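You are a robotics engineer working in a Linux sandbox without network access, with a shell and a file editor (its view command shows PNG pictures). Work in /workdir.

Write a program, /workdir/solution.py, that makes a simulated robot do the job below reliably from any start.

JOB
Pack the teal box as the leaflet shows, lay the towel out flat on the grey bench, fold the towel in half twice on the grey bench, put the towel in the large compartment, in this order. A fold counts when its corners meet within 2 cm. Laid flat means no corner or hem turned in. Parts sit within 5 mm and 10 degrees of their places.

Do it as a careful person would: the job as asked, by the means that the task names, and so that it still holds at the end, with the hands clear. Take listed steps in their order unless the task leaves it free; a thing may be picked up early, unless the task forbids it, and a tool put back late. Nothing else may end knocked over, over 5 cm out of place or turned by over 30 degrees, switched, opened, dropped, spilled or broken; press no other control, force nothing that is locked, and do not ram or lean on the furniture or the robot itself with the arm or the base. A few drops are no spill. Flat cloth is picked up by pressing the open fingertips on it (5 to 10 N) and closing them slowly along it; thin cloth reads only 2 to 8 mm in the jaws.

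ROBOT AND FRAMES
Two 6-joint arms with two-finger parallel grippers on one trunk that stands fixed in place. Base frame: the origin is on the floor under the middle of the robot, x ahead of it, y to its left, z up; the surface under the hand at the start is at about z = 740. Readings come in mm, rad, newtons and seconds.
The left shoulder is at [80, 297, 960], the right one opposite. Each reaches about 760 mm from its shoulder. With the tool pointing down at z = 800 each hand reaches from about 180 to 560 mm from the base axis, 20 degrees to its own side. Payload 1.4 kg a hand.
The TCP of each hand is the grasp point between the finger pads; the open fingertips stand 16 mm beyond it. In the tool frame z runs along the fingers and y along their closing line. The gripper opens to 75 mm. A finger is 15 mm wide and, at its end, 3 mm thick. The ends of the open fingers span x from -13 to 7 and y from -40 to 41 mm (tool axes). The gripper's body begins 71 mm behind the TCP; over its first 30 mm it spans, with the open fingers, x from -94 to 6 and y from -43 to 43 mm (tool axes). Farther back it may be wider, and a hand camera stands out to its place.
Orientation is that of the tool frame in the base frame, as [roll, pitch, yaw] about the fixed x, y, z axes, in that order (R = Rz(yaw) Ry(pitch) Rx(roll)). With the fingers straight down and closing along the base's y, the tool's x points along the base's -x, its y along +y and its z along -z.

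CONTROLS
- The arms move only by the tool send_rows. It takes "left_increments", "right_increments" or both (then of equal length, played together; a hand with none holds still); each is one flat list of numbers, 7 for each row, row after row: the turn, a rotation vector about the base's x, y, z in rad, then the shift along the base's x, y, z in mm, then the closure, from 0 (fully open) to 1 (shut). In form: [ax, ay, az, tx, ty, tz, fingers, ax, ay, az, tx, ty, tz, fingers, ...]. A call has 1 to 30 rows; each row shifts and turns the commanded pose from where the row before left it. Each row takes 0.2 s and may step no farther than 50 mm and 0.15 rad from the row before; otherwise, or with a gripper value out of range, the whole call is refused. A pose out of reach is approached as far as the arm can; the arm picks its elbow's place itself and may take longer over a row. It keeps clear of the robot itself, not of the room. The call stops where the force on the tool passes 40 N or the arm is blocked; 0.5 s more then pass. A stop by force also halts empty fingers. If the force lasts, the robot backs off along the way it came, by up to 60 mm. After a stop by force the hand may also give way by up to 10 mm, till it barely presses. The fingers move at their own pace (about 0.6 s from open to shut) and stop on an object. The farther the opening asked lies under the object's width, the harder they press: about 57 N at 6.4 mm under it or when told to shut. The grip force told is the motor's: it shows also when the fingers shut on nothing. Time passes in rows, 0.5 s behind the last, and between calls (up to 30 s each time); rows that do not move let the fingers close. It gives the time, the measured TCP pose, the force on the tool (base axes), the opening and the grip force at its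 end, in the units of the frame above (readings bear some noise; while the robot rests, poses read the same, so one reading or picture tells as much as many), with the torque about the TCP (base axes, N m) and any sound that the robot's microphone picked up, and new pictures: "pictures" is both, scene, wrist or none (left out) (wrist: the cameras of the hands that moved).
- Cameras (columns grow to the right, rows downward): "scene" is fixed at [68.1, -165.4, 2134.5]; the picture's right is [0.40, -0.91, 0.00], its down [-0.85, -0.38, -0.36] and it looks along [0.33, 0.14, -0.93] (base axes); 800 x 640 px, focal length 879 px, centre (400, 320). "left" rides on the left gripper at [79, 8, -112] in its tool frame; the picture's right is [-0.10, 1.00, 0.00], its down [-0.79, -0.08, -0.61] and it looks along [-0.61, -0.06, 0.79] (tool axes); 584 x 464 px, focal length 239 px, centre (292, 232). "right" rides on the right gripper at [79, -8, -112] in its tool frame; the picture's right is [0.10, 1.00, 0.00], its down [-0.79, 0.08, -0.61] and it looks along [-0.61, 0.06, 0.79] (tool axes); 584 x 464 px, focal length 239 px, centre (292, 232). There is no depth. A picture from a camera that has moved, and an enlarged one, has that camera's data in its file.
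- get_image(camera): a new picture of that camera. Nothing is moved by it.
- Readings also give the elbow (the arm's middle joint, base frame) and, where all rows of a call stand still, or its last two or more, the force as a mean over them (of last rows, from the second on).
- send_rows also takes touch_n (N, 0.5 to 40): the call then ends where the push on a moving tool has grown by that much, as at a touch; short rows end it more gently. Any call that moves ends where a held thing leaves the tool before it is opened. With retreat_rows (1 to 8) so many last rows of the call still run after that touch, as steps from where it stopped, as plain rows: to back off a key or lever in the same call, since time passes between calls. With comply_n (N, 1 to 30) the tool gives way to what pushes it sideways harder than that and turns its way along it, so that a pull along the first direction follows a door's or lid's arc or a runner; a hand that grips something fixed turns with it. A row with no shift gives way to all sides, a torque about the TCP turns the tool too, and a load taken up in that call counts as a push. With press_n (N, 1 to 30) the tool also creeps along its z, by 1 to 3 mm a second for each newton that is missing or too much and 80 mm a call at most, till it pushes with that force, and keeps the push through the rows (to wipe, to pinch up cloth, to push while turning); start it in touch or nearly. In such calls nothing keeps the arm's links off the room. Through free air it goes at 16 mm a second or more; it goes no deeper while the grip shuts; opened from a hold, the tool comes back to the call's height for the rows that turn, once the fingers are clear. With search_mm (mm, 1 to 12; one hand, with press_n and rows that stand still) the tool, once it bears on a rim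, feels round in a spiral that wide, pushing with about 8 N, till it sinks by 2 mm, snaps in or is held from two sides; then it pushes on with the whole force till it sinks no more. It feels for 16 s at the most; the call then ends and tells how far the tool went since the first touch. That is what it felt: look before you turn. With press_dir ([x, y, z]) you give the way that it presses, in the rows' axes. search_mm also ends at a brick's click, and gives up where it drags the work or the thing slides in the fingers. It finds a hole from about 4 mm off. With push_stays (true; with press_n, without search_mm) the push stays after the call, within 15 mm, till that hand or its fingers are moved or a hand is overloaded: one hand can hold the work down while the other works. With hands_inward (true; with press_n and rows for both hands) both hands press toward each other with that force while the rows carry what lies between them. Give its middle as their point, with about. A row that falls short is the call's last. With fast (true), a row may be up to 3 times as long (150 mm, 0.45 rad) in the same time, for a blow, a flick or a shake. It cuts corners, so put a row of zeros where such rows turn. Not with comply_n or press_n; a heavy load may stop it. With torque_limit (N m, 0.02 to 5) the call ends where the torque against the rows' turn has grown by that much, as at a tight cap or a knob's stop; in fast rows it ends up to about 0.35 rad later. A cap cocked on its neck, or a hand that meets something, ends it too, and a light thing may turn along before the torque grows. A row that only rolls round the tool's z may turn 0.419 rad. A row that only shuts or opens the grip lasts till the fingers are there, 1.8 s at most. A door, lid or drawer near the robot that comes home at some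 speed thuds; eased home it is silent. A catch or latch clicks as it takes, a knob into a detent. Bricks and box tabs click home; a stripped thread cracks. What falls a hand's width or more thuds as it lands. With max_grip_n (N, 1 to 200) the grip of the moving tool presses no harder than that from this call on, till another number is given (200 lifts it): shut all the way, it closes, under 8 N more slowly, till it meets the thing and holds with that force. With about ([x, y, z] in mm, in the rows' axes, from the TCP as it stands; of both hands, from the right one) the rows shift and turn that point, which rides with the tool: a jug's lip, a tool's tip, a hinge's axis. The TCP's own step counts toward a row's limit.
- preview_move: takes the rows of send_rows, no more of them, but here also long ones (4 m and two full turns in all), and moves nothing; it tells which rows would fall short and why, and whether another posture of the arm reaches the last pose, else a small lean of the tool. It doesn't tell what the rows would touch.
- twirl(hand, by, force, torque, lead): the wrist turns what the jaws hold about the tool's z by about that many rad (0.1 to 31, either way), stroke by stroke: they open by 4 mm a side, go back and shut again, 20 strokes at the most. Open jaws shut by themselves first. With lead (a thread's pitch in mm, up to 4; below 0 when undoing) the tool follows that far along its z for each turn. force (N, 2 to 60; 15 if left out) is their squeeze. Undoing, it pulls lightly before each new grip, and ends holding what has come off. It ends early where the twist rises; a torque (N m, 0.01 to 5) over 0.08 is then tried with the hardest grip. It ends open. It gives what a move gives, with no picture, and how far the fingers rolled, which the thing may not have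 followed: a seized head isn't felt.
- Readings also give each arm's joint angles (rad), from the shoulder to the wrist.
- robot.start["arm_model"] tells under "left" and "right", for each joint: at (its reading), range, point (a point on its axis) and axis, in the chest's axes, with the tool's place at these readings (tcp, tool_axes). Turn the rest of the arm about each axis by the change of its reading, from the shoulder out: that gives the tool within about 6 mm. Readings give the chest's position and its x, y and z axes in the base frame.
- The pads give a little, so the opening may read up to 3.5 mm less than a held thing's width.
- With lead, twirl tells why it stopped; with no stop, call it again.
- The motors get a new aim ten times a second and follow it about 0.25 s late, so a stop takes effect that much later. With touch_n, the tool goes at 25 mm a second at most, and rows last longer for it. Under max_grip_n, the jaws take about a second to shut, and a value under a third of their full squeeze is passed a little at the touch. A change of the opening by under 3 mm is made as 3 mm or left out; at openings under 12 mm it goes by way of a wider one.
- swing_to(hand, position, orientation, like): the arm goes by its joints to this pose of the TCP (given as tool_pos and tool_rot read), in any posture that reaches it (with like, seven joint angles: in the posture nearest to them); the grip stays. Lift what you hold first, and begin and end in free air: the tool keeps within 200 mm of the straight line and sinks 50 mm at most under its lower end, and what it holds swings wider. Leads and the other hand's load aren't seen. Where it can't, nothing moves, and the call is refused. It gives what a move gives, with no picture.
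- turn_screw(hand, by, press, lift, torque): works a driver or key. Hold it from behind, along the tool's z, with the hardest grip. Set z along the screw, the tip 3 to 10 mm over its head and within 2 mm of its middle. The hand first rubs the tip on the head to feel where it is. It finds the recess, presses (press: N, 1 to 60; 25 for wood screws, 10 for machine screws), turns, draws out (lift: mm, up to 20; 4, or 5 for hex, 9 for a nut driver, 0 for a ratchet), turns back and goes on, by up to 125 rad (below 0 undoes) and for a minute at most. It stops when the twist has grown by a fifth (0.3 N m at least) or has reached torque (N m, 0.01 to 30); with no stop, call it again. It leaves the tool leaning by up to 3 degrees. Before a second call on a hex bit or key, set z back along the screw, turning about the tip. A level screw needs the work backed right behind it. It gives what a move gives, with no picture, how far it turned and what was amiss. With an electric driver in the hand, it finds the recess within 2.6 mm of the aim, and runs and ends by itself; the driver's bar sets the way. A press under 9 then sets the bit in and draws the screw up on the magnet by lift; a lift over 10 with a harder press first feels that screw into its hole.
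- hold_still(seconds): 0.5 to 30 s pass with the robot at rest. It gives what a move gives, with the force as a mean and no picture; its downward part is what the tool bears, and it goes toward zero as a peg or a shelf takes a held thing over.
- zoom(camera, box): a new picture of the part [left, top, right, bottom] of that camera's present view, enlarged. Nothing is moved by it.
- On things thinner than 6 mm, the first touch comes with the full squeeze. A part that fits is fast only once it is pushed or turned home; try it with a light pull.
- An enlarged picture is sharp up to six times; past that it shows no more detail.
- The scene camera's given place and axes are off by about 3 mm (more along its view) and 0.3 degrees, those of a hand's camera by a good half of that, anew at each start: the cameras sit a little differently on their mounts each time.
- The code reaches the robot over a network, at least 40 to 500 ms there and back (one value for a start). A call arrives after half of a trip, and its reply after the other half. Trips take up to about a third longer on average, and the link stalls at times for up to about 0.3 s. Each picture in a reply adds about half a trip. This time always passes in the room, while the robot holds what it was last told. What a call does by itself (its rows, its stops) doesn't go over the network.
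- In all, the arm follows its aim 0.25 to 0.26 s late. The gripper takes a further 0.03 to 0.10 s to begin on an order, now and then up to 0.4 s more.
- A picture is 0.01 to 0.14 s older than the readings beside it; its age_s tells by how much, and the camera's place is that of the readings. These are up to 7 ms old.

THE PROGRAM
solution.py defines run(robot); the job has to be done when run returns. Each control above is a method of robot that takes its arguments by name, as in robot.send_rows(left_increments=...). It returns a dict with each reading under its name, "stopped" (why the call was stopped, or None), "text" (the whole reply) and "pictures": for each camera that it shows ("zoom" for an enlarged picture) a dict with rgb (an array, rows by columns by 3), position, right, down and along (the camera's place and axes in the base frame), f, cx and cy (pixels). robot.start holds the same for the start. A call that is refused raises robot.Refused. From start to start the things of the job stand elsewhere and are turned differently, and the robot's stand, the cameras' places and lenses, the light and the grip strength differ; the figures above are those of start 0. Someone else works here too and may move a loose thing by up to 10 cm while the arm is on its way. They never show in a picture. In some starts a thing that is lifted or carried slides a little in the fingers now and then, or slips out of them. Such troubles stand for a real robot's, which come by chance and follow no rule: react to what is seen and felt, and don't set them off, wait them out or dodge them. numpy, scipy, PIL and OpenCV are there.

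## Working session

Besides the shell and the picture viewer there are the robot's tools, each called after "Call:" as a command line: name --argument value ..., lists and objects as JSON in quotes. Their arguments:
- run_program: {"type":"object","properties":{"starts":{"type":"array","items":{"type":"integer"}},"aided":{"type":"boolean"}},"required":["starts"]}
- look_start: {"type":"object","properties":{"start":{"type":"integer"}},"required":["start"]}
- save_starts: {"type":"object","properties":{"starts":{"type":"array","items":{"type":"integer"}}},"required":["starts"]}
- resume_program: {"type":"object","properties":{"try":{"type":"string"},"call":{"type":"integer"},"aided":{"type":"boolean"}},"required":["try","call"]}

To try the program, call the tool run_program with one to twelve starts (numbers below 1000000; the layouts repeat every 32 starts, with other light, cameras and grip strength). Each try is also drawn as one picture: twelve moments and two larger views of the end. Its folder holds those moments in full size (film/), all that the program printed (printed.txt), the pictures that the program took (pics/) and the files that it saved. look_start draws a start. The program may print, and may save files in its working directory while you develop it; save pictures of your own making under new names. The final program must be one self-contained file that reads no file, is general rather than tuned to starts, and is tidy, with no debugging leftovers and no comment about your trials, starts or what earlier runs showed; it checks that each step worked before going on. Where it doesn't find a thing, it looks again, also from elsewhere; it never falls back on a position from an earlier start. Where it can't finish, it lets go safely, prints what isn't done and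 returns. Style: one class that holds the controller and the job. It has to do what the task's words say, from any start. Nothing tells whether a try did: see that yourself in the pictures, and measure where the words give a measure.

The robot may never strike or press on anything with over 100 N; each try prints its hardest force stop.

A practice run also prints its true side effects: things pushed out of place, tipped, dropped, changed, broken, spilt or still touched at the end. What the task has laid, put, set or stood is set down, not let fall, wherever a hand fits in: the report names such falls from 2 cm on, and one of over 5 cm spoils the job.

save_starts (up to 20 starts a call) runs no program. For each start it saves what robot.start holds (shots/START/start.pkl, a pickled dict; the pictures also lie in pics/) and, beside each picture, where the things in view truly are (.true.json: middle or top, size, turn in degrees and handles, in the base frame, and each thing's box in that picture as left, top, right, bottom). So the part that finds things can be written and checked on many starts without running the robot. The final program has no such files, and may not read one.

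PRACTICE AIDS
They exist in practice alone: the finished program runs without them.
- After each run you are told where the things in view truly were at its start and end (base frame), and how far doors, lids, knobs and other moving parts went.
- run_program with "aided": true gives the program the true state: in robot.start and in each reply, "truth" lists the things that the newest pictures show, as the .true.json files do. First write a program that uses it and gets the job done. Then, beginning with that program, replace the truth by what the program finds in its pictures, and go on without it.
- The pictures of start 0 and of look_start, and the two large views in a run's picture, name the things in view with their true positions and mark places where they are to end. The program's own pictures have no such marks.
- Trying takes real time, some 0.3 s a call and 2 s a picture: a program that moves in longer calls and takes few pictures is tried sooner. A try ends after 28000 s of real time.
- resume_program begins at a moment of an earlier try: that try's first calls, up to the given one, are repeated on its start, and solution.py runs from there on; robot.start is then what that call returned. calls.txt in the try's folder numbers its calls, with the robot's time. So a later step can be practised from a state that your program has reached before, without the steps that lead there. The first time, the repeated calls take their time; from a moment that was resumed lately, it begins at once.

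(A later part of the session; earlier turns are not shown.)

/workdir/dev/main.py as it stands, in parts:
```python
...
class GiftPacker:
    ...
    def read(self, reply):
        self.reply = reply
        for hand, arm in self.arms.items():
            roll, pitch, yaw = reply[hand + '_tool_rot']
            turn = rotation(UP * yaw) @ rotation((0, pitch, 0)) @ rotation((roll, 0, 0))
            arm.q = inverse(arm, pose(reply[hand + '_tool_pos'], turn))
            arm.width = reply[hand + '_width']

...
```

```bash
cd /workdir && cat src/c_vis.py
```

```text
# ---------------------------------------------------------------- pictures

def white_balance(rgb):
    """Gains that turn the picture's prevailing greys into a neutral mid grey."""
    pixels = rgb[::3, ::3].reshape(-1, 3).astype(float)
    pixels = pixels[(pixels.min(1) > 0.6 * np.median(pixels)) & (pixels.max(1) < 250)] + 1
    tints = np.log(pixels / pixels.mean(1, keepdims=True))
    tint = np.median(tints, 0)
    for _ in range(3):
        distance = np.linalg.norm(tints - tint, axis=1)
        tint = np.median(tints[distance <= np.percentile(distance, 50)], 0)
    return 115 / np.median(pixels.mean(1)) / np.exp(tint)


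def make_view(picture, gains=None):
    gains = white_balance(picture['rgb']) if gains is None else gains
    u, _, vt = np.linalg.svd(np.array([picture['right'], picture['down'], picture['along']]).T)
    image = cv2.GaussianBlur((picture['rgb'] * gains).astype(np.float32), (0, 0), 0.7)
    return Record(image=image, gains=gains, pose=pose(picture['position'], u @ vt), channels={},
                  focal=picture['f'], centre=np.array([picture['cx'], picture['cy']]) - 0.5,
                  size=np.array(image.shape[1::-1]), riders=[])


def ride(view, blocks):
    """Note blocks that move with the camera and hide a part of its picture."""
    view.riders += [(np.linalg.inv(view.pose) @ frame, *rest) for frame, *rest in blocks]


def project(view, points):
    local = (points - view.pose[:3, 3]) @ view.pose[:3, :3]
    return view.centre + view.focal * local[..., :2] / np.maximum(local[..., 2:], 1.0)


def cast(view, pixels, z):
    """Where the rays through these pixels meet the level z."""
    slopes = (np.asarray(pixels, float) - view.centre) / view.focal
    rays = np.concatenate([slopes, np.ones_like(slopes[..., :1])], -1) @ view.pose[:3, :3].T
    return view.pose[:3, 3] + rays * (z - view.pose[2, 3]) / rays[..., 2:]


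def sample(image, pixels, border=cv2.BORDER_REPLICATE):
    pixels = pixels.astype(np.float32)
    return cv2.remap(image, pixels[..., 0], pixels[..., 1], cv2.INTER_LINEAR, borderMode=border)


def top_view(view, image, corner, shape, cell, z):
    """The image as seen from straight above at level z; rows run along x, columns along y."""
    rows, columns = np.indices(shape)
    points = np.stack([corner[0] + rows * cell, corner[1] + columns * cell, np.full(shape, z)], -1)
    return sample(image, project(view, points), cv2.BORDER_CONSTANT)


def tints(image):
    logs = np.log(np.maximum(image, 0) + 4)
    return logs[..., [0, 2]] - logs[..., [1]]


def likeness(view, colour):
    """From 0 to 1, how well each pixel matches the colour, whatever its shade."""
    if 'tints' not in view.channels:
        view.channels['tints'] = tints(view.image)
    tint = view.channels['tints']
    if colour == 'white':
        light = view.image.mean(2)
        around = np.minimum(cv2.blur(light, (int(view.focal / 15) | 1,) * 2), 115)
        return (np.clip(2 - np.linalg.norm(tint, axis=2) / 0.06, 0, 1)
                * np.clip((light / around - 1) / 0.25, 0, 1))
    wanted = np.array(COLOURS[colour], np.float32)
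    depth = np.linalg.norm(wanted)
    share = tint @ wanted / depth ** 2
    off = np.abs(tint @ (wanted[::-1] * np.float32([1, -1]))) / depth
    return (np.clip((share - 0.35) / 0.25, 0, 1) * np.clip((1.7 - share) / 0.3, 0, 1)
            * np.clip(2 - off / (0.025 + 0.08 * depth), 0, 1))


def contrast(view, colour):
    """A linear mix of the picture's channels in which the colour stands out from grey."""
    if colour not in view.channels:
        if colour == 'white':
            mix = np.full(3, 0.17)
        else:
            mix = np.exp(np.insert(COLOURS[colour], 1, 0))
            mix = unit(mix - mix.mean()) * (2.0 if colour == 'cream' else 1.3)
            mix -= 0.15 * (colour in ('red', 'green', 'blue', 'purple'))
        view.channels[colour] = view.image @ mix.astype(np.float32)
    return view.channels[colour]


def find_steps(image, pixels, normals, reach):
    """Offset and height of the best rise of the image along each normal."""
    offsets = np.arange(-reach - 1.5, reach + 1.6, 0.5)
    tangents = normals[:, ::-1] * (-1, 1)
    profile = sum(sample(image, (pixels + k * tangents)[:, None]
                         + offsets[None, :, None] * normals[:, None]) for k in (-1.5, 0, 1.5)) / 3
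    rise, offsets = profile[:, 4:] - profile[:, :-4], offsets[2:-2]
    best = np.argmax(rise * np.exp(-0.5 * (offsets / reach) ** 2), 1).clip(1, len(offsets) - 2)
    before, peak, after = (rise[np.arange(len(best)), best + k] for k in (-1, 0, 1))
    between = np.clip(0.5 * (before - after) / np.minimum(before - 2 * peak + after, -1e-6), -1, 1)
    return offsets[best] + 0.5 * between, peak


def edge_errors(view, thing, blocks, reach):
    """For the thing's edge points in sight: offset in pixels, weight, and slopes.

    The slopes are those against a nudge and against the bloom of each group of edges.
    """
    eye, axes = view.pose[:3, 3], view.pose[:3, :3]
    blocks = [*blocks, plate_block(), *((view.pose @ frame, *rest) for frame, *rest in view.riders)]
    found = [np.zeros((0, 10))]
    for bloom, (points, directions, colour) in zip(np.eye(2), outlines(thing, view)):
        pixels, depths = project(view, points), (points - eye) @ axes[:, 2]
        seen = (depths > 20) & (pixels > 3).all(1) & (pixels < view.size - 4).all(1)
        seen &= ~hidden(points, eye, blocks)
        if thing.kind == 'inlay':
            # Just behind the bright divider, its edge would be taken for that of a recess.
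            seen &= ~hidden(points + 6 * unit((eye - points) * (1, 1, 0)), eye, blocks)
        if not seen.any():
            continue
        points, pixels, depths = points[seen], pixels[seen], depths[seen]
        normals = unit(project(view, points + directions[seen]) - pixels)[:, ::-1] * (1, -1)
        offsets, heights = find_steps(contrast(view, colour), pixels, normals, reach)
        slopes = np.c_[normals * view.focal, -(normals * (pixels - view.centre)).sum(1)]
        slopes = slopes / depths[:, None] @ axes.T
        found.append(np.c_[offsets, np.clip((heights - 1.5) / 3, 0, 1),
                           np.cross(points - thing.pose[:3, 3], slopes), slopes,
                           np.tile(bloom, (len(points), 1))])
    found = np.vstack(found)
    return found[:, 0], found[:, 1], found[:, 2:]


def spread(tilt, yaw, shift, height):
    """Covariance of a pose, from its standard deviations in degrees and mm."""
    return np.diag([tilt * DEG, tilt * DEG, yaw * DEG, shift, shift, height]) ** 2


BLOOM = 0.4
EXACT, SHOVED = spread(0.003, 0.003, 0.01, 0.01), spread(0.01, 1.0, 3.5, 0.01)
JUST_GRIPPED, CARRIED = spread(0.5, 1.5, 1.5, 0.3), spread(0.5, 0.7, 0.35, 2.5)


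def register(view, things, spreads, camera_spread=EXACT, blocks=(), reach=10, tries=1):
    """Fit the camera's pose and the things' poses to the edges in the picture.

    Seated parts move with the inlay, and the seated inlay moves with the box.
    Returns the camera's step and covariance, the things' new poses, and for each thing how many
    edge points should be in sight and which share of them is where the fit puts it.
    """
    size = 6 + 8 * len(things)
    covariance, links = np.eye(size) * BLOOM ** 2, np.eye(size)
    slots = [np.arange(6 + 8 * i, 14 + 8 * i) for i in range(len(things))]
    covariance[:6, :6] = camera_spread
    kinds = {thing.kind: i for i, thing in enumerate(things)}
    for thing, slot, block in zip(things, slots, spreads):
        covariance[np.ix_(slot[:6], slot[:6])] = block
        holder = kinds.get('box' if thing.kind == 'inlay' else 'inlay')
        if thing.seated and holder is not None:
            frame = things[holder].pose
            inside = np.linalg.inv(frame) @ thing.pose
            links[slot[:6]] += (jacobian(lambda step: nudged(frame, step) @ inside, np.zeros(6))
                                @ links[slots[holder][:6]])
    covariance = links @ covariance @ links.T
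    prior, scatter = np.linalg.inv(covariance), np.linalg.cholesky(covariance)
    random, best = np.random.default_rng(0), None
    for attempt in range(tries):
        x = scatter @ random.standard_normal(size) * (attempt > 0)
        for radius in np.geomspace(reach, 2, 7):
            moved = Record(**{**vars(view), 'pose': nudged(view.pose, x[:6])})
            bodies = [new_thing(thing.name, thing.kind, nudged(thing.pose, x[slot[:6]]))
                      for thing, slot in zip(things, slots)]
            errors = []
            for body, slot in zip(bodies, slots):
                others = [b for other in bodies if other is not body for b in solid_blocks(other)]
                offsets, weights, slopes = edge_errors(moved, body, others + list(blocks), radius)
                rows, shifts = np.zeros((len(offsets), size)), slopes[:, 3:6]
                lever = body.pose[:3, 3] - moved.pose[:3, 3]
                rows[:, slot] = slopes
                rows[:, :6] = -np.c_[slopes[:, :3] + np.cross(lever, shifts), shifts]
                errors.append((offsets - slopes[:, 6:] @ x[slot[6:]], weights, rows))
            offsets, weights, rows = (np.concatenate(part) for part in zip(*errors))
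            step = np.zeros(size)
            for _ in range(4):
                trust = 0.4 * weights / (1 + ((offsets - rows @ step) / (radius / 3)) ** 2)
                information = prior + rows.T @ (rows * trust[:, None])
                step = np.linalg.solve(information, rows.T @ (trust * offsets) - prior @ x)
            x = x + step
        hits = np.array([(w * (np.abs(o - r @ step) < 1.2)).sum() for o, w, r in errors])
        counts = np.array([len(o) for o, _, _ in errors])
        score = hits.sum() - 0.3 * counts.sum() - x @ prior @ x
        if best is None or score > best.score:
            best = Record(score=score, step=x[:6], covariance=np.linalg.inv(information)[:6, :6],
                          poses=[nudged(t.pose, x[slot[:6]]) for t, slot in zip(things, slots)],
                          counts=counts, shares=hits / np.maximum(counts, 1))
    return best


def match_outline(top, corner, cell, draw, yaws):
    """Score, place and yaw at which the pattern that draw(frame) makes best fits a top view."""
    best = (-1.0, None, None)
    for yaw in yaws:
        pattern = draw(level_pose(0, 0, 0, yaw))
        scores = cv2.matchTemplate(top, pattern, cv2.TM_CCOEFF) / (pattern.var() * pattern.size)
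        cells = np.array(np.unravel_index(np.argmax(scores), scores.shape))
        if scores.max() > best[0]:
            best = (scores.max(), corner + (cells + np.array(pattern.shape) // 2) * cell, yaw)
    return best


def paint(layers, frame, cell):
    """A top view of polygons with grey values, just large enough to hold the first."""
    half = (np.abs(transform(frame, layers[0][0])[:, :2]).max(0) / cell).astype(int) + 1
    canvas = np.zeros(2 * half + 1, np.float32)
    for polygon, value in layers:
        cells = transform(frame, polygon)[:, :2] / cell + half
        cv2.fillConvexPoly(canvas, np.int32(cells[:, ::-1] * 16), value, shift=4)
    return canvas


def detect_box(view):
    corner, cell, (length, width, height) = np.array([60.0, -250.0]), 3.0, BOX_SIZE
    top = top_view(view, likeness(view, 'teal'), corner, (260, 320), cell, BENCH + height)
    layers = [(rectangle(0, 0, length + 2 * grow, width + 2 * grow, 0), value)
              for grow, value in ((14, 0.0), (4, 1.0), (-7, 0.0))]
    score, place, yaw = match_outline(top, corner, cell, lambda frame: paint(layers, frame, cell),
                                      np.arange(-40, 41, 4) * DEG)
    return score, level_pose(*place, BENCH, yaw)


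def detect_inlay(view, level):
    corner, cell, (length, width, height) = np.array([100.0, -450.0]), 2.5, SIZES['inlay']
    top = np.log(top_view(view, view.image.mean(2), corner, (310, 460), cell, level + height) + 30)
    top = np.clip((top - cv2.GaussianBlur(top, (0, 0), 12)) / 0.15, -1, 1)
    layers = [(rectangle(0, 0, length + 8, width + 8, 0), 0.0),
              (rectangle(0, 0, length - 2, width - 2, 0), 1.0)]
    layers += [(rectangle(x, y, *(np.array(HOLE_SIZES[kind]) - 2), 0), -1.0)
               for kind, x, y in LEAFLET.values()]
    score, place, yaw = match_outline(top, corner, cell, lambda frame: paint(layers, frame, cell),
                                      np.arange(0, 360, 5) * DEG)
    return score, level_pose(*place, level + height / 2, yaw)


def resting_poses(kind):
    """The ways a part can rest, as poses over a point of the surface; upright ones first."""
    x, y, z = np.array(SIZES[kind]) / 2
    on_side = pose((0, 0, x), rotation((0, np.pi / 2, 0)))
    if kind == 'bottle':
        ways = [(pose((0, 0, z)), [0]), (on_side, range(0, 360, 15))]
    else:
        on_end = pose((0, 0, y), rotation((np.pi / 2, 0, 0)))
        ways = [(way, range(0, 180, 15)) for way in (pose((0, 0, z)), on_side, on_end)]
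    return [level_pose(0, 0, 0, yaw * DEG) @ way for way, yaws in ways for yaw in yaws]


def part_pattern(view, kind, frame, radius):
    """Masks of a part's body, its cap or band and its surroundings, centred on its middle."""
    def fill(points, value):
        pixels = project(view, transform(frame, points)) - project(view, frame[:3, 3]) + radius
        cv2.fillConvexPoly(labels, cv2.convexHull(np.int32(pixels * 16)), value, shift=4)

    labels = np.zeros((2 * radius + 1,) * 2, np.uint8)
    eye = transform(np.linalg.inv(frame), view.pose[:3, 3])
    if kind == 'bottle':
        layers = [(body_points(kind), 1), (cap_points(), 2)]
        layers = layers if eye[2] > 0 else layers[::-1]
    else:
        x, _, z = np.array(SIZES[kind]) / 2
        layers = [(body_points(kind), 1),
                  (block_corners((np.sign(eye[0]) * x, 0, 0), (0, BAND, z - 1)), 2),
                  (block_corners((0, 0, np.sign(eye[2]) * z), (x - 1, BAND, 0)), 2)]
    for points, value in layers:
        fill(points, value)
    border = cv2.dilate(labels, np.ones((radius // 6 * 2 + 1,) * 2, np.uint8)) > 0
    masks = [labels == 1, labels == 2, border & (labels == 0)]
    return [mask.astype(np.float32) / max(mask.sum(), 1) for mask in masks]


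def detect_part(view, thing, support):
    """Score and pose of the best match of a bottle or soap; support(x, y) is the level there."""
    body = likeness(view, thing.name)
    mark = likeness(view, 'white' if thing.kind == 'bottle' else 'gold')
    solid = cv2.morphologyEx(np.uint8(body > 0.5), cv2.MORPH_OPEN, np.ones((3, 3), np.uint8))
    count, _, stats, centres = cv2.connectedComponentsWithStats(
        cv2.dilate(solid, np.ones((7, 7), np.uint8)))
    best = (0.0, None)
    for i in 1 + np.argsort(-stats[1:, 4])[:12]:
        spot = cast(view, centres[i], BENCH + 25)
        level = support(*spot[:2])
        if level is None:
            continue
        radius = int(46 * view.focal / np.linalg.norm(spot - view.pose[:3, 3]))
        low = np.maximum(stats[i, :2] - radius, 0)
        window = np.s_[low[1]:stats[i, 1] + stats[i, 3] + radius,
                       low[0]:stats[i, 0] + stats[i, 2] + radius]
        for way in resting_poses(thing.kind):
            masks = part_pattern(view, thing.kind, shifted(way, (*spot[:2], level)), radius)
            inside, marked, around = (
                cv2.filter2D(image[window], -1, mask, borderType=cv2.BORDER_CONSTANT)
                for image, mask in zip((body, mark, body), masks))
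            if thing.kind == 'bottle':
                scores = (inside - around) * (0.75 + 0.25 * marked)
            else:
                scores = (inside - 0.7 * around) * (0.3 + 0.7 * marked)
            scores -= 0.1 * (way[2, 2] < 0.5)
            if scores.max() > best[0]:
                pixel = np.unravel_index(np.argmax(scores), scores.shape)[::-1] + low
                best = (scores.max(), pose(cast(view, pixel, level + way[2, 3]), way[:3, :3]))
    return best


def cloth_map(view, colour, things):
    """Where on the map of the bench cloth of this colour lies."""
    seen = top_view(view, likeness(view, colour), MAP_CORNER, MAP_SHAPE, MAP_CELL, BENCH + 15)
    _, labels, stats, _ = cv2.connectedComponentsWithStats(np.uint8(seen > 0.3))
    return (labels > 0) & (stats[labels, 4] * MAP_CELL ** 2 > 6000)
```

```bash
cd /workdir/runs/045_start10 && awk '$1>=219 && $1<=257' log.txt | cut -c1-260; grep -c halt log.txt; grep halt log.txt | head; awk 'NR>=0' calls.txt | cut -c1-200 | sed -n 108,135p
```

```text
219 stage (9,) [ 4.3 -0.4  5.4] [-1.6 -1.5  1.4]
219 not in [ 0.  -0.   0.   2.3  1.4 58.7]
222 SETBACK the inlay does not go into its place
225 hold 303 0.93 [ 0.3  0.7 -0.1 -0.  -0.   0.1] 17.4
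225 look left [-0.7 -0.1 -0.3  1.9 -2.1 -0.9] {'box': (52, 0.08), 'green': (116, 0.05), 'blue': (120, 0.0)}
229 hold 294 0.99 [ 2.4  2.7 -0.   0.5  0.4 -2. ] 17.4
229 look left [ 0.3  0.1  0.2 -0.2  2.8  0.8] {'box': (38, 0.63), 'green': (115, 0.08), 'blue': (116, 0.97)}
243 track box 468 0.94 [438.  377.2 740. ] [ 0.9 -1.1 -0. ]
243 track inlay 336 0.23 [545.1 376.1 754. ] [ 5.6 -1.1  0. ]
243 track inlay 419 0.67 [601.5 108.7 750.6] [ 2.1 -1.8 -0. ]
243 find inlay 0.81
243 track inlay 419 1.0 [600.8 108.5 750. ] [-1.7 -1.5  0. ]
243 track red 126 1.0 [382.  152.8 772. ] [-0.  0. -0.]
243 track green 120 0.02 [509.9 188.7 772. ] [-0.3 -0.2  0. ]
243 find green 0.45
243 track green 80 1.0 [464.1 183.1 753. ] [ 0.6  0.4 -0. ]
243 track blue 120 1.0 [487.6 122.9 772. ] [-13.9  -1.6  -0. ]
243 track orange 133 0.99 [288.7 117.9 772. ] [-0. -0. -0.]
243 track cream 134 0.98 [286.  232.4 762. ] [ 0.  -0.2 -0. ]
243 track pink 135 1.0 [457.  220.9 762. ] [-0.  -0.1 -0. ]
243 track purple 163 1.0 [399.8 221.2 762. ] [ 0. -0. -0.]
243 plan inlay 2 0.63 [('left', 90, 0, [540.0, 377.0, 754.0], 0)]
243 preview every row is in reach
251 look left [ 0.1 -0.1  0.2 -0.6 -0.3  1.1] {'box': (28, 0.82), 'inlay': (390, 1.0), 'blue': (15, 0.87)}
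253 approach [-18.   11.1  12.3]
257 approach [-4.5 -0.6 13.4]
1
720 halt stopped in row 4 (left hand): the force on the tool passed its limit at 40 N (the readings are from after the stop); the commanded pose is now the measured one []
108 229.0 s send_rows
109 229.3 s get_image
110 232.7 s send_rows
111 234.3 s send_rows
112 236.9 s send_rows
113 242.8 s send_rows
114 243.2 s zoom
115 244.8 s preview_move
116 250.6 s send_rows
117 250.8 s get_image
118 252.7 s send_rows
119 254.7 s send_rows
120 256.7 s send_rows
121 258.9 s send_rows
122 260.6 s send_rows
123 262.6 s send_rows
124 264.6 s send_rows
125 264.8 s get_image
126 267.3 s send_rows
127 269.9 s send_rows
128 273.0 s send_rows
129 276.5 s send_rows
130 279.4 s send_rows
131 282.3 s send_rows
132 285.0 s send_rows
133 287.7 s send_rows
134 288.0 s get_image
135 291.4 s send_rows
```

```bash
cd /workdir/runs && for d in 04[0-9]_start*; do echo $d $(grep -c "not in" $d/log.txt) $(grep -c ' halt ' $d/log.txt) $(grep -E 'stage \(17' $d/log.txt | sed 's/.*-0.5) //; s/\] .*/]/' | tr '\n' ' '); done 2>/dev/null; ls | tail -40
```

```text
040_start0 0 0
041_start0 0 0
042_start0 0 0
043_start0 0 0
044_start0 0 0
045_start1 6 1 [ 2.8 -0.8 1. ]
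045_start10 15 1 [ 8.1 1. 11.6] [ 3.5 0.1 11.2] [ 3.1 -0.8 11.2] [ 3. 0.2 12.1] [0.6 0.3 1. ] [-4.5 -4. 10.7] [-4.8 -3. 5.6] [ 0.8 0.8 -2. ]
045_start11 6 0 [ 0. -0.8 -1.1]
045_start21 1 0 [ 1.7 -0.7 3.1] [ 2.5 -1.6 2.1]
045_start3 5 2 [ 0.1 -0.5 1. ]
045_start30 3 0 [ 2.3 -1.7 12.4] [-0.5 -1. 0.7]
045_start4 4 0 [-0.1 -0.8 -2.6]
045_start5 3 0 [ 1.1 -1.6 0. ]
045_start6 2 0 [-1.2 -1.9 -1.6]
045_start7 8 5 [ 0.3 -1. 0.8]
045_start8 2 0 [ 0.9 -2.6 -0.5]
045_start9 2 0 [ 1.4 -1.5 -0.7]
046_start10 0 0 [ 2.5 -0.3 0.2]
025_start0
026_start0
027_start0
028_start0
029_start0
030_start0
031_start0
032_start0
033_start0
034_start0
035_start0
036_start1
036_start13
036_start16
036_start2
036_start27
036_start30
036_start31
036_start9
037_start0
038_start0
039_start0
040_start0
041_start0
042_start0
043_start0
044_start0
045_start1
045_start10
045_start11
045_start21
045_start3
045_start30
045_start4
045_start5
045_start6
045_start7
045_start8
045_start9
046_start10
```

```bash
cd /workdir/runs && for d in 045_start* 036_start*; do echo "== $d"; grep -E ' (halt|SETBACK|not in|plan) ' $d/log.txt | awk '{ if ($2=="plan") printf "%s:%s ", $1,$3; else if ($2=="not") printf "[notin] "; else if ($2=="halt") printf "\n   HALT %s\n", substr($0,1,170); else printf "<%s %s %s %s %s %s %s> ", $1,$4,$5,$6,$7,$8,$9 }'; echo; done | cut -c1-900
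```

```text
== 045_start1
94:inlay 145:red 192:green 237:blue 284:orange [notin] [notin] [notin] 362:cream 
   HALT 379 halt stopped in row 8 (left hand): the held thing left the tool; the commanded pose is now the measured one []
<380 arm was stopped: stopped in row> 384:cream [notin] [notin] [notin] 471:pink 518:purple <646 fingers did not catch the towel> <915 fingers caught two layers  > 
== 045_start10
104:inlay [notin] [notin] [notin] [notin] [notin] <222 inlay does not go into its> 243:inlay [notin] <338 box is not where it was> 361:inlay [notin] 500:red [notin] <575 box is not where it was> 602:red 687:green 687:green 687:green <687 hand reaches the green  > 687:green 687:green 687:green <687 hand reaches the green  > 687:green 687:green 687:green <687 hand reaches the green  > 687:green 687:green 687:green <687 hand reaches the green  > 687:green 687:green 687:green <687 hand reaches the green  > 687:blue 
   HALT 720 halt stopped in row 4 (left hand): the force on the tool passed its limit at 40 N (the readings are from after the stop); the commanded pose is now the measured one [
<721 arm was stopped: stopped in row> 729:blue [notin] 802:orange 851:cream [notin] [notin] [notin] [notin] [notin] <945 cream does not go into its> 967:cream [notin] 1039:pink <1053 fingers did not get hold of> 1062:pink <1079 fingers did not get hold of> 1088:pink <1108 fingers did not get hold of> 1116:pink <1136 fingers did not get hold of> 1145:pink <1160 fingers did not get hold of> 1169:purple 1212:green 1212:green 1212:green <1212 hand reaches the green  > 1212:green 1212:green 1212:green <1212 hand reaches the green  > 1212:green 1212:green 1212:green <1212 hand reaches the green  > 1212:green 1212:green 1212:green <1212 hand reaches the green  > 1212:green 1212:green 1212:green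 <1212 hand reaches the green  > 1212:pink 1212:pink 1264:pink 1304:green 1304:green 
== 045_start11
94:inlay <102 inlay is not where it was> 111:inlay 166:red 206:green [notin] 266:blue 305:orange 346:cream 385:pink [notin] [notin] [notin] 472:purple [notin] [notin] <927 fingers caught two layers  > 
== 045_start21
86:inlay [notin] 153:red 194:green 237:blue 277:orange 317:cream 356:pink 395:purple <404 purple is not where it was> 413:purple 
== 045_start3
85:inlay 131:red 164:green 202:blue 239:orange [notin] [notin] [notin] 312:cream [notin] [notin] 372:pink 
   HALT 390 halt stopped in row 8 (left hand): the held thing left the tool; the commanded pose is now the measured one []
<391 arm was stopped: stopped in row> 395:pink 395:pink 432:pink 
   HALT 454 halt stopped in row 8 (left hand): the held thing left the tool; the commanded pose is now the measured one []
<455 arm was stopped: stopped in row> 458:pink 494:purple <845 fingers caught two layers  > <859 right hand does not reach the> <890 fingers caught two layers  > <925 fingers caught two layers  > <946 right hand does not get to> <1308 fingers caught two layers  > <1455 fingers caught two layers  > <1492 fingers caught two layers  > 
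== 045_start30
95:inlay [notin] 154:red 195:green 229:blue 269:orange 309:cream 309:cream 340:cream 373:pink 408:purple [notin] [notin] 
== 045_start4
88:inlay 139:red 177:green 213:blue [notin] 266:orange 303:cream 345:pink [notin] [notin] [notin] 424:purple <1478 fingers caught two layers  > 
== 045_start5
97:inlay 97:inlay 134:inlay 182:red 230:green 270:blue 316:orange 353:cream [notin] [notin] 428:pink 466:purple [notin] <855 fingers caught two layers  > <890 fingers caught two layers  > <928 fingers caught two layers  > 
== 045_start6
90:inlay 135:red 176:green 217:blue [notin] 264:orange 297:cream <306 cream is not where it was> 315:cream 353:pink [notin] 401:purple <654 towel is not where it was> <952 left hand does not get to> <1272 fingers caught two layers  > 
== 045_start7
97:inlay 141:red 187:green [notin] [notin] [notin] 258:blue 299:orange [notin] [notin] 363:cream 400:pink [notin] 449:purple [notin] [notin] 
   HALT 800 halt None ["row 4 (row 4: the arm would meet the robot's body; short by 5.0 mm and 0.0 rad)"]

   HALT 802 halt None ["row 2 (row 2: the arm would meet the robot's body; short by 5.0 mm and 0.0 rad)"]

   HALT 803 halt None ["row 1 (row 1: the arm would meet the robot's body; short by 12.0 mm and 0.017 rad)"]

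   HALT 805 halt None ["row 1 (row 1: the arm would meet the robot's body; short by 21.0 mm and 0.017 rad)"]

   HALT 806 halt None ["row 1 (row 1: the arm would meet the robot's body; short by 32.0 mm and 0.035 rad)"]
<807 arm does not reach that far> 
== 045_start8
96:inlay 96:inlay 133:inlay 183:red 226:green 270:blue 313:orange 356:cream 395:pink [notin] [notin] 465:purple <840 fingers caught two layers  > <872 fingers caught two layers  > <900 fingers caught two layers  > <1324 fingers did not catch the towel> 
== 045_start9
98:inlay 162:red 205:green 253:blue 297:orange 348:cream 392:pink 427:purple [notin] [notin] 
== 036_start1
88:inlay [notin] 163:red 204:green 249:blue 289:orange 337:cream [notin] 395:pink [notin] 448:purple 448:purple 448:purple <448 hand reaches the purple  > 448:purple 448:purple 448:purple <448 hand reaches the purple  > 448:purple 448:purple 448:purple <448 hand reaches the purple  > 448:purple 448:purple 448:purple <448 hand reaches the purple  > 448:purple 448:purple 448:purple <448 hand reaches the purple  > 448:purple 448:purple 448:purple <448 hand reaches the purple  > 448:purple 448:purple 448:purple <448 hand reaches the purple  > 448:purple 448:purple 448:purple <448 hand reaches the purple  > 448:purple 448:purple 448:purple <448 hand reaches the purple  > 448:purple 448:purple 448:purple <448 hand reaches the purple  > 448:purple 448:purple 448:purple <448 hand reaches the purple  > 
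== 036_start13
94:inlay 150:red 199:green 
   HALT 218 halt stopped in row 9 (left hand): the held thing left the tool; the commanded pose is now the measured one []
<219 arm was stopped: stopped in row> 226:green 226:green 278:green [notin] [notin] 361:blue [notin] 431:orange 478:cream 525:pink [notin] 591:purple [notin] <2264 fingers did not catch the towel> 
== 036_start16
79:inlay [notin] [notin] [notin] [notin] [notin] <200 inlay does not go into its> 220:inlay 274:red 315:green 356:blue 406:orange 447:cream [notin] 499:pink 499:pink 540:pink 
   HALT 554 halt stopped in row 8 (left hand): the held thing left the tool; the commanded pose is now the measured one []
<555 arm was stopped: stopped in row> 559:pink [notin] 606:purple 
== 036_start2
85:inlay 131:red 168:green 209:blue 258:orange [notin] 318:cream 357:pink 403:purple 
   HALT 423 halt stopped in row 7 (left hand): the held thing left the tool; the commanded pose is now the measured one []
<424 arm was stopped: stopped in row> 430:purple 
== 036_start27
100:inlay 155:red [notin] 217:green 258:blue 258:blue 310:blue 358:orange 405:cream 444:pink [notin] 497:purple <2214 fingers did not catch the towel> 
== 036_start30
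89:inlay 137:red [notin] 195:green 234:blue 274:orange 319:cream 319:cream 349:cream 388:pink [notin] [notin] [notin] 464:purple [notin] [notin] [notin] [notin] [notin] <531 purple does not go into its> 548:purple [notin] [notin] [notin] [notin] [notin] <628 purple does not go into its> 647:purple [notin] [notin] [notin] [notin] [notin] <732 purple does not go into its> 751:purple [notin] [notin] [notin] [notin] [notin] <828 purple does not go into its> 846:purple <924 towel is not where it was> <945 towel is not where it was> <1008 towel is not where it was> <1026 towel is not where it was> <1044 towel is not where it was> <1768 towel is not where it was> <1784 towel is not where it was> <1802 towel is not where it was> <1820 towel is not where it was> <1838 towel is not where it was> <1856 towel is not where it was> <1953 towel is not where it was> 
== 036_start31
90:inlay [notin] 162:red 200:green 200:green 
   HALT 212 halt None ["row 3 (row 3: the arm would meet the robot's body; short by 3.0 mm and 0.0 rad)"]

   HALT 214 halt None ["row 3 (row 3: the arm would meet the robot's body; short by 5.0 mm and 0.0 rad)"]

   HALT 216 halt None ["row 1 (row 1: the arm would meet the robot's body; short by 4.0 mm and 0.0 rad)"]

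   HALT 222 halt None ["row 2 (row 2: the arm would meet the robot's body; short by 3.0 mm and 0.0 rad)"]

   HALT 225 halt None ["row 3 (row 3: the arm would meet the robot's body; short by 3.0 mm and 0.0 rad)"]
254:blue 298:orange 341:cream 376:pink 417:purple <1823 towel is not where it was> <2132 fingers did not catch the towel> 
== 036_start9
93:inlay [notin] [notin] [notin] [notin] 224:red 261:green 304:blue 348:orange 390:cream [notin] 444:pink [notin] 499:purple [notin] 
   HALT 1788 halt None ["row 2 (row 2: the arm would meet the robot's body; short by 6.0 mm and 0.0 rad)"]

   HALT 1790 halt None ["row 1 (row 1: the arm would meet the robot's body; short by 12.0 mm and 0.017 rad)"]

   HALT 1792 halt None ["row 1 (row 1: the arm would meet the robot's body; short by 11.0 mm and 0.017 rad)"]

   HALT 1794 halt None ["row 1 (row 1: the arm would meet the robot's body; short by 25.0 mm and 0.035 rad)"]

   HALT 1796 halt None ["row 1 (row 1: the arm would meet the robot's body; short by 24.0 mm and 0.035 rad)"]
<1796 arm does not reach that far> <2453 towel is not where it was> <2474 towel is not where it was> 
```

```bash
cd /workdir && python dev/fe.py 045 | cut -c1-200; ls runs/045_start1/ov | tail -14
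```

```text
/045_start1 1116 F1 top-bottom L (0,-17) R (1,1) ['4.', '3.6'] [] 0.48 [148. 305.] D339 [8, 4, 4, 
            1179 F2 (5,-13) (3,-14) (2,-12) E14 ['7.9'] ['73.46 35.49'] [] 0.23 [147. 149.] D213 [2, 2, 5, 
            1232 ST (4,-13) (2,-15) (0,-24) E24 ['10.1'] ['79.45 43.35'] [] 0.22 [141. 148.] D208 [6, 4, 8, 
045_start11 1289 F1 top-bottom L (-2,-9) R (2,6) ['3.3', '3.5'] [] 0.48 [148. 299.] D331 [5, 5, 3, 
            1342 F2 (0,-11) (-2,-9) (-4,-9) E11 ['6.6'] ['71.82 35.02'] [] 0.24 [146. 154.] D207 [8, 8, 4, 
            1383 ST (3,-13) (-3,-10) (-6,-9) E13 ['7.7'] ['73.12 39.12'] [] 0.23 [150. 153.] D207 [5, 6, 6, 
045_start21 717 F1 top-bottom L (-3,-9) R (-1,2) ['3.6', '4.'] [] 0.48 [147. 306.] D336 [8, 5, 5, 
            777 F2 (1,-13) (0,-2) (0,0) E13 ['7.3'] ['70.73 34.61'] [] 0.23 [147. 153.] D212 [11, 11, 6
            819 ST (1,-11) (-6,-1) (-6,2) E14 ['8.6'] ['74.31 41.43'] [] 0.23 [149. 151.] D213 [9, 5, 9, 
045_start30 860 F1 top-bottom L (-7,-6) R (-3,3) ['3.5', '3.4'] [] 0.48 [147. 313.] D339 [8, 8, 8, 
            922 F2 (1,-16) (-5,-3) (-2,-4) E16 ['6.2'] ['73.33 34.22'] [] 0.22 [144. 150.] D222 [5, 3, 8, 
            971 ST (-2,-15) (-3,-9) (0,-8) E15 ['7.7'] ['70.61 38.57'] [] 0.23 [148. 153.] D219 [8, 3, 3, 
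/045_start4 798 F1 top-bottom L (-10,-5) R (-7,4) ['3.8', '2.4'] [] 0.49 [151. 300.] D329 [5, 6, 6, 
            852 F2 (1,-20) (2,-1) (9,-5) E20 ['7.3'] ['70.17 34.62'] [] 0.25 [151. 161.] D211 [6, 19, 19
            893 ST (0,-26) (6,-9) (18,-25) E30 ['8.4'] ['82.84 47.61'] [] 0.25 [156. 160.] D211 [13, 10, 1
/045_start5 1192 F1 top-bottom L (-6,-13) R (-1,0) ['6.', '2.3'] [] 0.48 [148. 299.] D331 [5, 3, 4, 
            1243 F2 (1,-13) (0,-6) (1,-6) E13 ['7.3'] ['70.81 34.64'] [] 0.24 [144. 156.] D208 [3, 3, 5, 
            1278 ST (4,-13) (-1,-8) (-2,-4) E13 ['8.3'] ['69.39 40.98'] [] 0.23 [147. 150.] D205 [6, 6, 6, 
/045_start6 619 F1 top-bottom L (42,11) R (1,30) ['4.2', '2.7'] [' the towel is not where it was'] 0.46 [148. 306.] D331 [8, 12, 12
            666 F2 (28,-28) (12,22) (9,-6) E52 ['5.9'] ['73.04 34.61'] [] 0.24 [150. 164.] D201 [11, 25, 2
/045_start7 1301 F1 top-bottom L (-5,-11) R (-2,3) ['3.5', '3.5'] [] 0.48 [148. 299.] D330 [6, 6, 3, 
            1354 F2 (-3,-14) (-1,-1) (1,-2) E14 ['7.4'] ['71.73 35.52'] [] 0.24 [143. 157.] D208 [5, 15, 15
            1390 ST (0,-22) (1,-12) (3,-11) E22 ['7.4'] ['72.48 37.97'] [] 0.23 [144. 155.] D205 [8, 6, 6, 
/045_start9 864 F1 top-bottom L (-4,-8) R (3,-1) ['3.8', '2.4'] [] 0.48 [148. 310.] D340 [6, 6, 7, 
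            935 F2 (6,-16) (10,-8) (9,-4) E17 ['6.3'] ['70.98 33.75'] [] 0.22 [144. 148.] D212 [4, 3, 3, 
            984 ST (8,-13) (13,-7) (8,-5) E15 ['8.8'] ['72.89 38.33'] [] 0.23 [145. 154.] D211 [6, 1, 7, 
1154.6rh.jpg
1173.2rz.jpg
1178.6t.jpg
1185.7rh.jpg
1209.6rh.jpg
1216.0rh.jpg
1226.0rz.jpg
1231.5t.jpg
1238.4lh.jpg
1265.4lz.jpg
1265.4t.jpg
1271.1lz.jpg
1283.8rz.jpg
1289.3t.jpg
```

```bash
cd /workdir && python - <<'E'
import cv2,numpy as np,glob
fs=['045_start1/ov/1216.0rh.jpg','045_start1/ov/1238.4lh.jpg','045_start1/ov/1271.1lz.jpg']
fs+=sorted(glob.glob('runs/045_start21/ov/*rh.jpg'))[-1:]+sorted(glob.glob('runs/045_start21/ov/*lh.jpg'))[-1:]+sorted(glob.glob('runs/045_start21/ov/*lz.jpg'))[-1:]
ims=[cv2.imread(f if f.startswith('runs') else 'runs/'+f) for f in fs]
cv2.imwrite('dev/t.jpg',np.vstack([np.hstack(ims[:3]),np.hstack(ims[3:])]))
E
ls runs/045_start1/pics | tail -5
```

```text
646_right.png
648_zoom.json
648_zoom.png
649_zoom.json
649_zoom.png
```

View /workdir/dev/t.jpg

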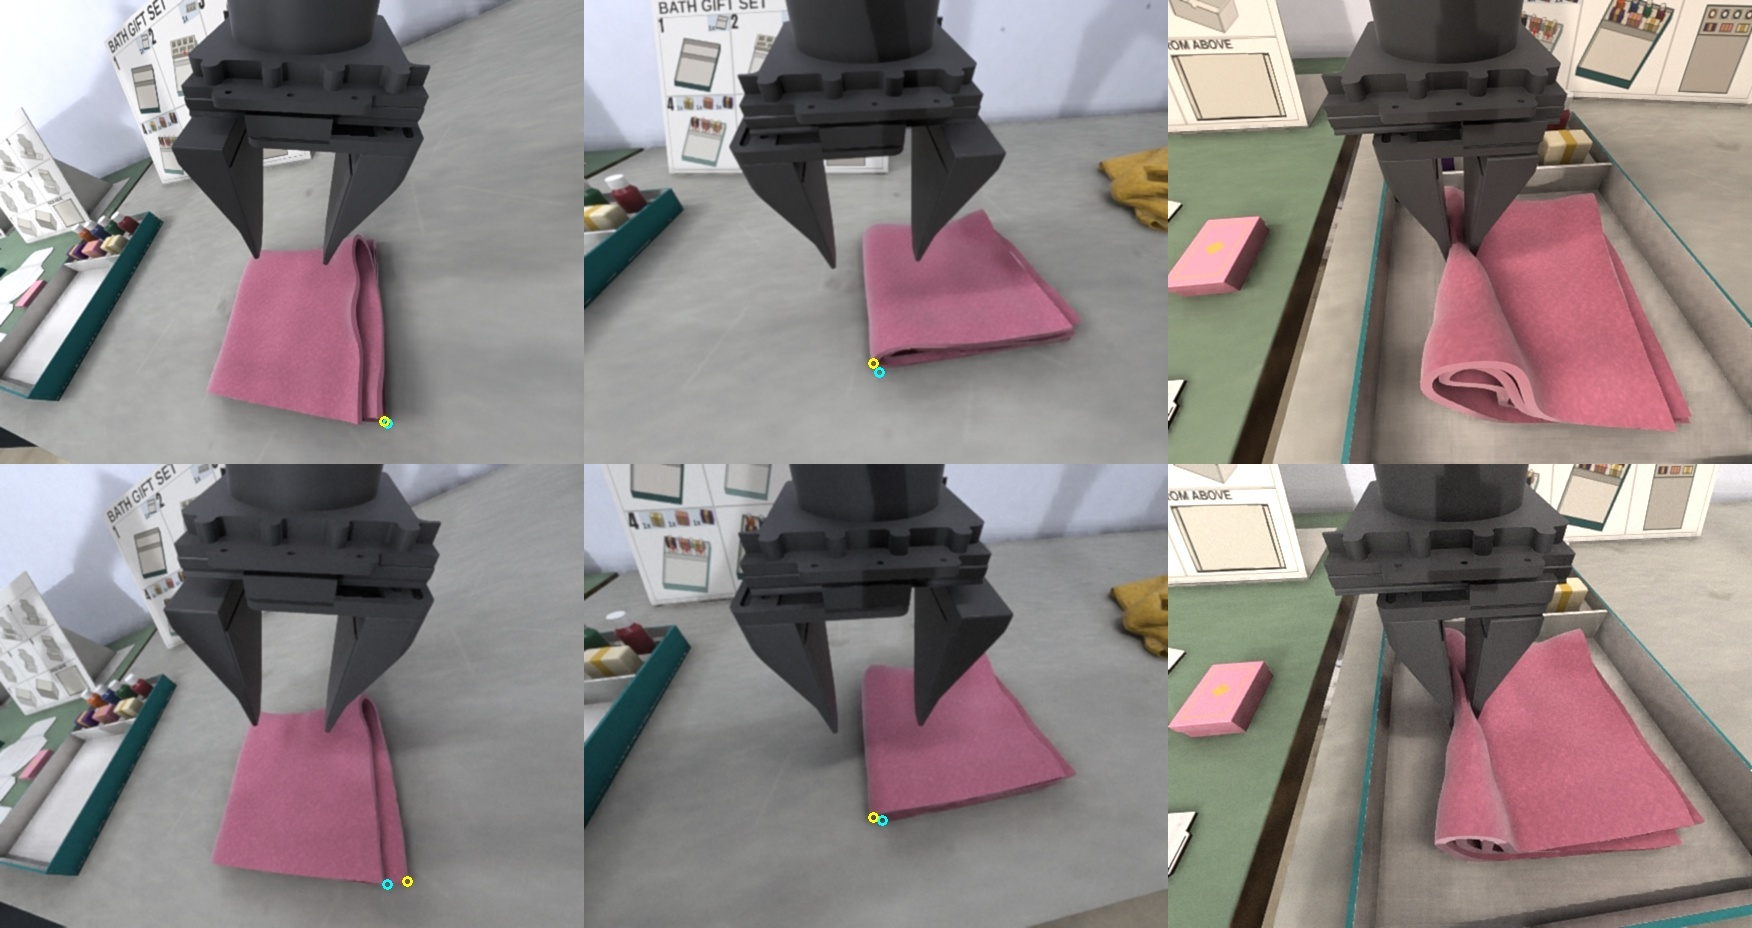

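```bash
cd /workdir/runs && python - <<'E'
import glob,re,numpy as np
np.set_printoptions(precision=1,suppress=True,linewidth=200)
V=lambda s:np.array([float(x) for x in s.split()])
rows=[]
for d in sorted(glob.glob('045_start*')):
    if d.endswith('t10'): continue
    L=open(d+'/log.txt').read().split('\n'); ap=None;T=None;n=0
    for i,l in enumerate(L):
        if ' TRUE ' in l: T=l
        if ' approach ' in l: ap=V(re.search(r'\[(.*?)\]',l)[1]); n+=1
        if ' look ' in l: n=0
        if 'stage (13' in l:
            off=V(re.findall(r'\[(.*?)\]',l)[0]); F=V(re.findall(r'\[(.*?)\]',l)[1])
            bad=any('not in' in x for x in L[i+1:i+7] if x.split()[0] and int(x.split()[0])-int(l.split()[0])<6)
            w=T.split(' ',3); tr=V(re.search(r'\[(.*?)\]',T)[1])
            rows.append((d[4:],l.split()[0],w[2],bad,n,-ap,off,tr,T.split(']')[1],L[i+1].split(' ',1)[1][:40]))
for r in rows:
    if r[3]: print(*r)
g=np.array([np.r_[r[5],r[6],r[7]] for r in rows if not r[3]]); print(len(g),g.mean(0),g.std(0))
g=np.array([np.r_[r[5],r[6],r[7]] for r in rows if r[3]]); print(len(g),g.mean(0),g.std(0))
E
```

```text
start1 312 orange True 1 [ 0.1  0.7 -0.2] [ 1.6 -0.1  5.1] [ 2.6 -3.4 -2.2]  819.0 1 0.27 not in [-0.   0.   0.  -3.1  3.2 40.8]
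start1 326 orange True 4 [-1.5  1.2 -0.7] [2.3 0.1 5.8] [ 2.6 -3.4 -2.5]  811.0 1 1.03 not in [-0.   0.   0.  -4.1 -1.8 32.5]
start1 334 orange True 1 [ 0.5 -1.   1.1] [-0.5 -1.3  5.9] [ 2.8 -3.5 -1.6]  816.0 1 0.51 not in [-0.   0.  -0.  -2.7 -2.  38.4]
start1 414 cream True 1 [ 0.2 -0.6  2.5] [-5.1 -0.9  5.7] [ 1.1 -0.6 -1.4]  810.0 0 0.16 not in [ 0.  -0.  -0.   0.6 -0.6 42.6]
start1 429 cream True 4 [-0.3 -1.3  0.1] [-1.8 -1.2  6.1] [ 0.9 -1.  -0.8]  801.0 1 0.67 not in [ 0.   0.   0.  -3.4 -0.  34.1]
start1 444 cream True 4 [2.2 0.7 1.7] [-1.1  0.5  5.8] [ 2.1 -0.7 -1. ]  804.0 1 0.8 not in [ 0.   0.   0.  -3.2  0.2 37. ]
start11 243 green True 4 [1.5 2.  1.5] [4.5 2.8 5.4] [ 3.1 -1.2 -2.2]  818.0 0 0.67 not in [-0.   0.   0.3 -2.2 -2.5 39.8]
start11 419 pink True 4 [-0.2 -2.1 -3.2] [-0.7 -1.2  5.9] [-0.1  0.2 -0.6]  808.0 0 0.17 not in [-0.   0.  -3.1  1.4  3.9 41.4]
start11 436 pink True 4 [-2.2 -1.  -2.2] [-1.2  0.1  7.2] [ 0.1  0.1 -0.7]  803.0 0 0.06 not in [ 0.  -0.  -3.1  0.6 -0.1 36.3]
start11 452 pink True 4 [-3.  -0.1 -2.1] [-2.4  0.3  7.6] [-0.1  0.4 -0.9]  802.0 1 0.89 not in [-0.  -0.  -3.1 -2.6  0.2 35.1]
start11 509 purple True 4 [-1.3 -3.2 -1.6] [ 1.7 -0.8  8.2] [-1.3 -0.2  1.4]  804.0 1 0.23 not in [-0.   0.  -3.1 -0.4  1.6 39.4]
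start11 522 purple True 4 [-2.1 -1.3 -2.9] [-1.4 -1.   8.8] [-0.4 -0.2  0.9]  797.0 1 0.87 not in [-0.  -0.  -3.1 -1.6 -0.4 31.9]
start3 271 orange True 4 [-2.7 -0.8 -6. ] [3.4 3.  6.1] [ 3.4  0.9 -1.2]  820.0 0 0.07 not in [ 0.  -0.   0.8  1.3  1.6 42.8]
start3 279 orange True 3 [-0.2 -1.2  0.7] [3.6 0.5 7.5] [ 3.8  1.  -1.2]  812.0 1 0.43 not in [-0.   0.   0.8  1.9  0.7 34.8]
start3 289 orange True 4 [-2.6 -0.4 -5.3] [ 3.  -0.1  8. ] [ 4.1  1.3 -1.6]  809.0 1 0.64 not in [ 0.   0.   0.8  0.8  1.1 31.4]
start3 340 cream True 4 [-3.1 -0.1 -4. ] [-2.2 -0.8  6.9] [ 0.9  0.7 -0.9]  810.0 2 0.23 not in [ 0.  -0.   0.   0.9  3.5 43.1]
start3 351 cream True 4 [ 0.5  0.2 -0.6] [1.3 0.4 7.4] [ 0.7  0.3 -0.8]  799.0 1 1.11 not in [-0.   0.  -0.  -3.5 -0.8 32.2]
start30 431 purple True 1 [-0.1  0.2  0.7] [-1.6 -0.5  4.8] [ 2.  -0.  -1.3]  809.0 0 0.37 stage 0 [-1.9  0.4 17. ] [-1.9 -0.8  9.7
start30 442 purple True 2 [-0.2 -0.7 -1.3] [-0.6  1.5  4.5] [ 1.7 -0.3 -1.7]  806.0 1 0.51 stage 0 [-0.2  0.9 16.7] [-0.2  0.5 10.5
start4 246 blue True 4 [-2.3  0.6 -4.3] [ 1.  -1.4  1.3] [ 4.3 -1.1 -0.4]  815.0 1 0.94 stage 0 [ 2.2 -1.2  2. ] [-1.7 -0.7 -0.2
start4 377 pink True 4 [-1.   1.8  0.1] [-0.7  2.1  6.6] [ 1.2 -0.3  0.1]  804.0 0 0.31 not in [-0.   0.   0.  -2.3  1.7 38.1]
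start4 391 pink True 4 [6.9 0.6 3. ] [ 3.6 -0.5  8.2] [ 0.3  0.3 -0.2]  800.0 1 0.84 not in [ 0.   0.   0.  -4.2  1.3 33.8]
start4 404 pink True 4 [2.6 2.8 2.9] [1.4 2.4 7.9] [ 0.3 -0.7 -0.6]  798.0 1 0.83 not in [-0.   0.  -0.  -3.2 -2.7 31.4]
start5 387 cream True 4 [ 0.2 -1.   3.2] [ 0.1 -0.9 14.3] [ 0.8 -0.1  6.9]  806.0 2 0.4 not in [-0.   0.   0.  -0.4  0.8 46.9]
start5 402 cream True 4 [2.3 1.  2.2] [2.7 0.7 7.3] [ 0.7 -0.4  0.4]  804.0 1 0.57 not in [-0.   0.  -0.  -2.5 -1.5 38.4]
start5 493 purple True 1 [ 0.5 -0.2  1.9] [-2.7 -1.1  5.8] [ 0.8 -0.9  0.7]  804.0 1 0.52 not in [-0.   0.  -3.1 -3.2  0.9 38.6]
start6 247 blue True 4 [-4.8 -3.6 -5.5] [4.6 1.8 5.2] [ 0.4  0.3 -1.8]  821.0 0 0.22 not in [-0.  -0.   0.5  1.1  1.7 43.2]
start6 380 pink True 3 [-0.8 -0.8 -0. ] [-1.2 -0.3  5.3] [ 1.2 -0.7 -1.3]  807.0 1 0.33 not in [ 0.   0.  -0.   0.7 -0.7 39.7]
start7 212 green True 1 [-0.7 -0.7  1.1] [-3.8 -0.1  4.8] [ 1.1 -0.5 -1.7]  820.0 1 0.35 stage 0 [-3.6  0.1 17.7] [-1.8  0.1  9.3
start7 228 green True 4 [-0.6  0.8  3.5] [-3.8  1.1  5.3] [ 0.8 -0.6 -1.8]  815.0 1 0.74 not in [ 0.   0.   0.8 -3.5 -0.9 37.2]
start7 234 green True 1 [ 0.5 -0.1  2.8] [-3.  -0.1  6.2] [ 0.8 -0.7 -2. ]  819.0 0 0.25 not in [-0.   0.   0.8 -1.5  0.  41. ]
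start7 331 orange True 3 [-0.2  0.9  0.2] [-3.   0.3  5.7] [ 1.   0.5 -1.5]  819.0 1 0.23 not in [-0.  -0.   1.8 -0.  -1.8 41.5]
start7 340 orange True 2 [-0.1 -0.2  1.6] [-2.6 -0.   6.1] [ 1.1  0.1 -1.1]  815.0 1 0.55 not in [ 0.   0.   1.8 -3.1 -0.2 37.9]
start7 428 pink True 2 [ 0.3 -0.3 -0.1] [ 1.  -0.6  6.1] [-1.2 -0.2  0.6]  805.0 4 0.23 not in [-0.   0.  -3.1 -0.7 -1.3 39.6]
start7 472 purple True 1 [-0.5 -0.4  0.2] [-1.6 -0.5  6.9] [ 0.2 -0.4  0.3]  807.0 1 0.21 not in [ 0.  -0.   0.   0.3 -0.6 41.3]
start7 481 purple True 2 [0.6 0.9 0.8] [-1.2  0.3  7. ] [ 0.7 -0.4  0.1]  803.0 1 0.34 not in [-0.   0.  -0.  -2.3 -1.5 37.1]
start8 427 pink True 4 [-1.  -2.5  3. ] [ 0.1 -1.8  5.8] [ 0.1 -0.5 -1. ]  811.0 0 0.38 not in [ 0.  -0.  -3.1  0.6 -0.7 44. ]
start8 441 pink True 4 [-0.7  1.6  1.7] [-1.   0.2  7.5] [ 0.8 -0.6 -1.1]  804.0 1 0.63 not in [ 0.  -0.   3.1 -2.7 -0.8 36.9]
start9 457 purple True 2 [-1.   0.6 -1.6] [-1.3  0.5  7.3] [-0.8 -0.2  0. ]  805.0 0 0.35 not in [-0.   0.  -3.1  0.4  2.7 39. ]
start9 470 purple True 4 [-3.4 -1.8 -3.3] [-1.9 -0.4  7.7] [-0.4  0.7  0.3]  802.0 1 0.73 not in [ 0.   0.   3.1 -2.3 -0.4 36.3]
77 [-0.2  0.1 -0.2  0.5 -0.1  1.   0.8 -0.3 -0.7] [1.5 1.1 2.1 1.2 0.8 1.7 1.1 0.7 1.4]
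40 [-0.4 -0.2 -0.2 -0.3  0.1  6.5  1.1 -0.4 -0.6] [1.9 1.3 2.5 2.4 1.1 1.8 1.4 1.  1.5]
```

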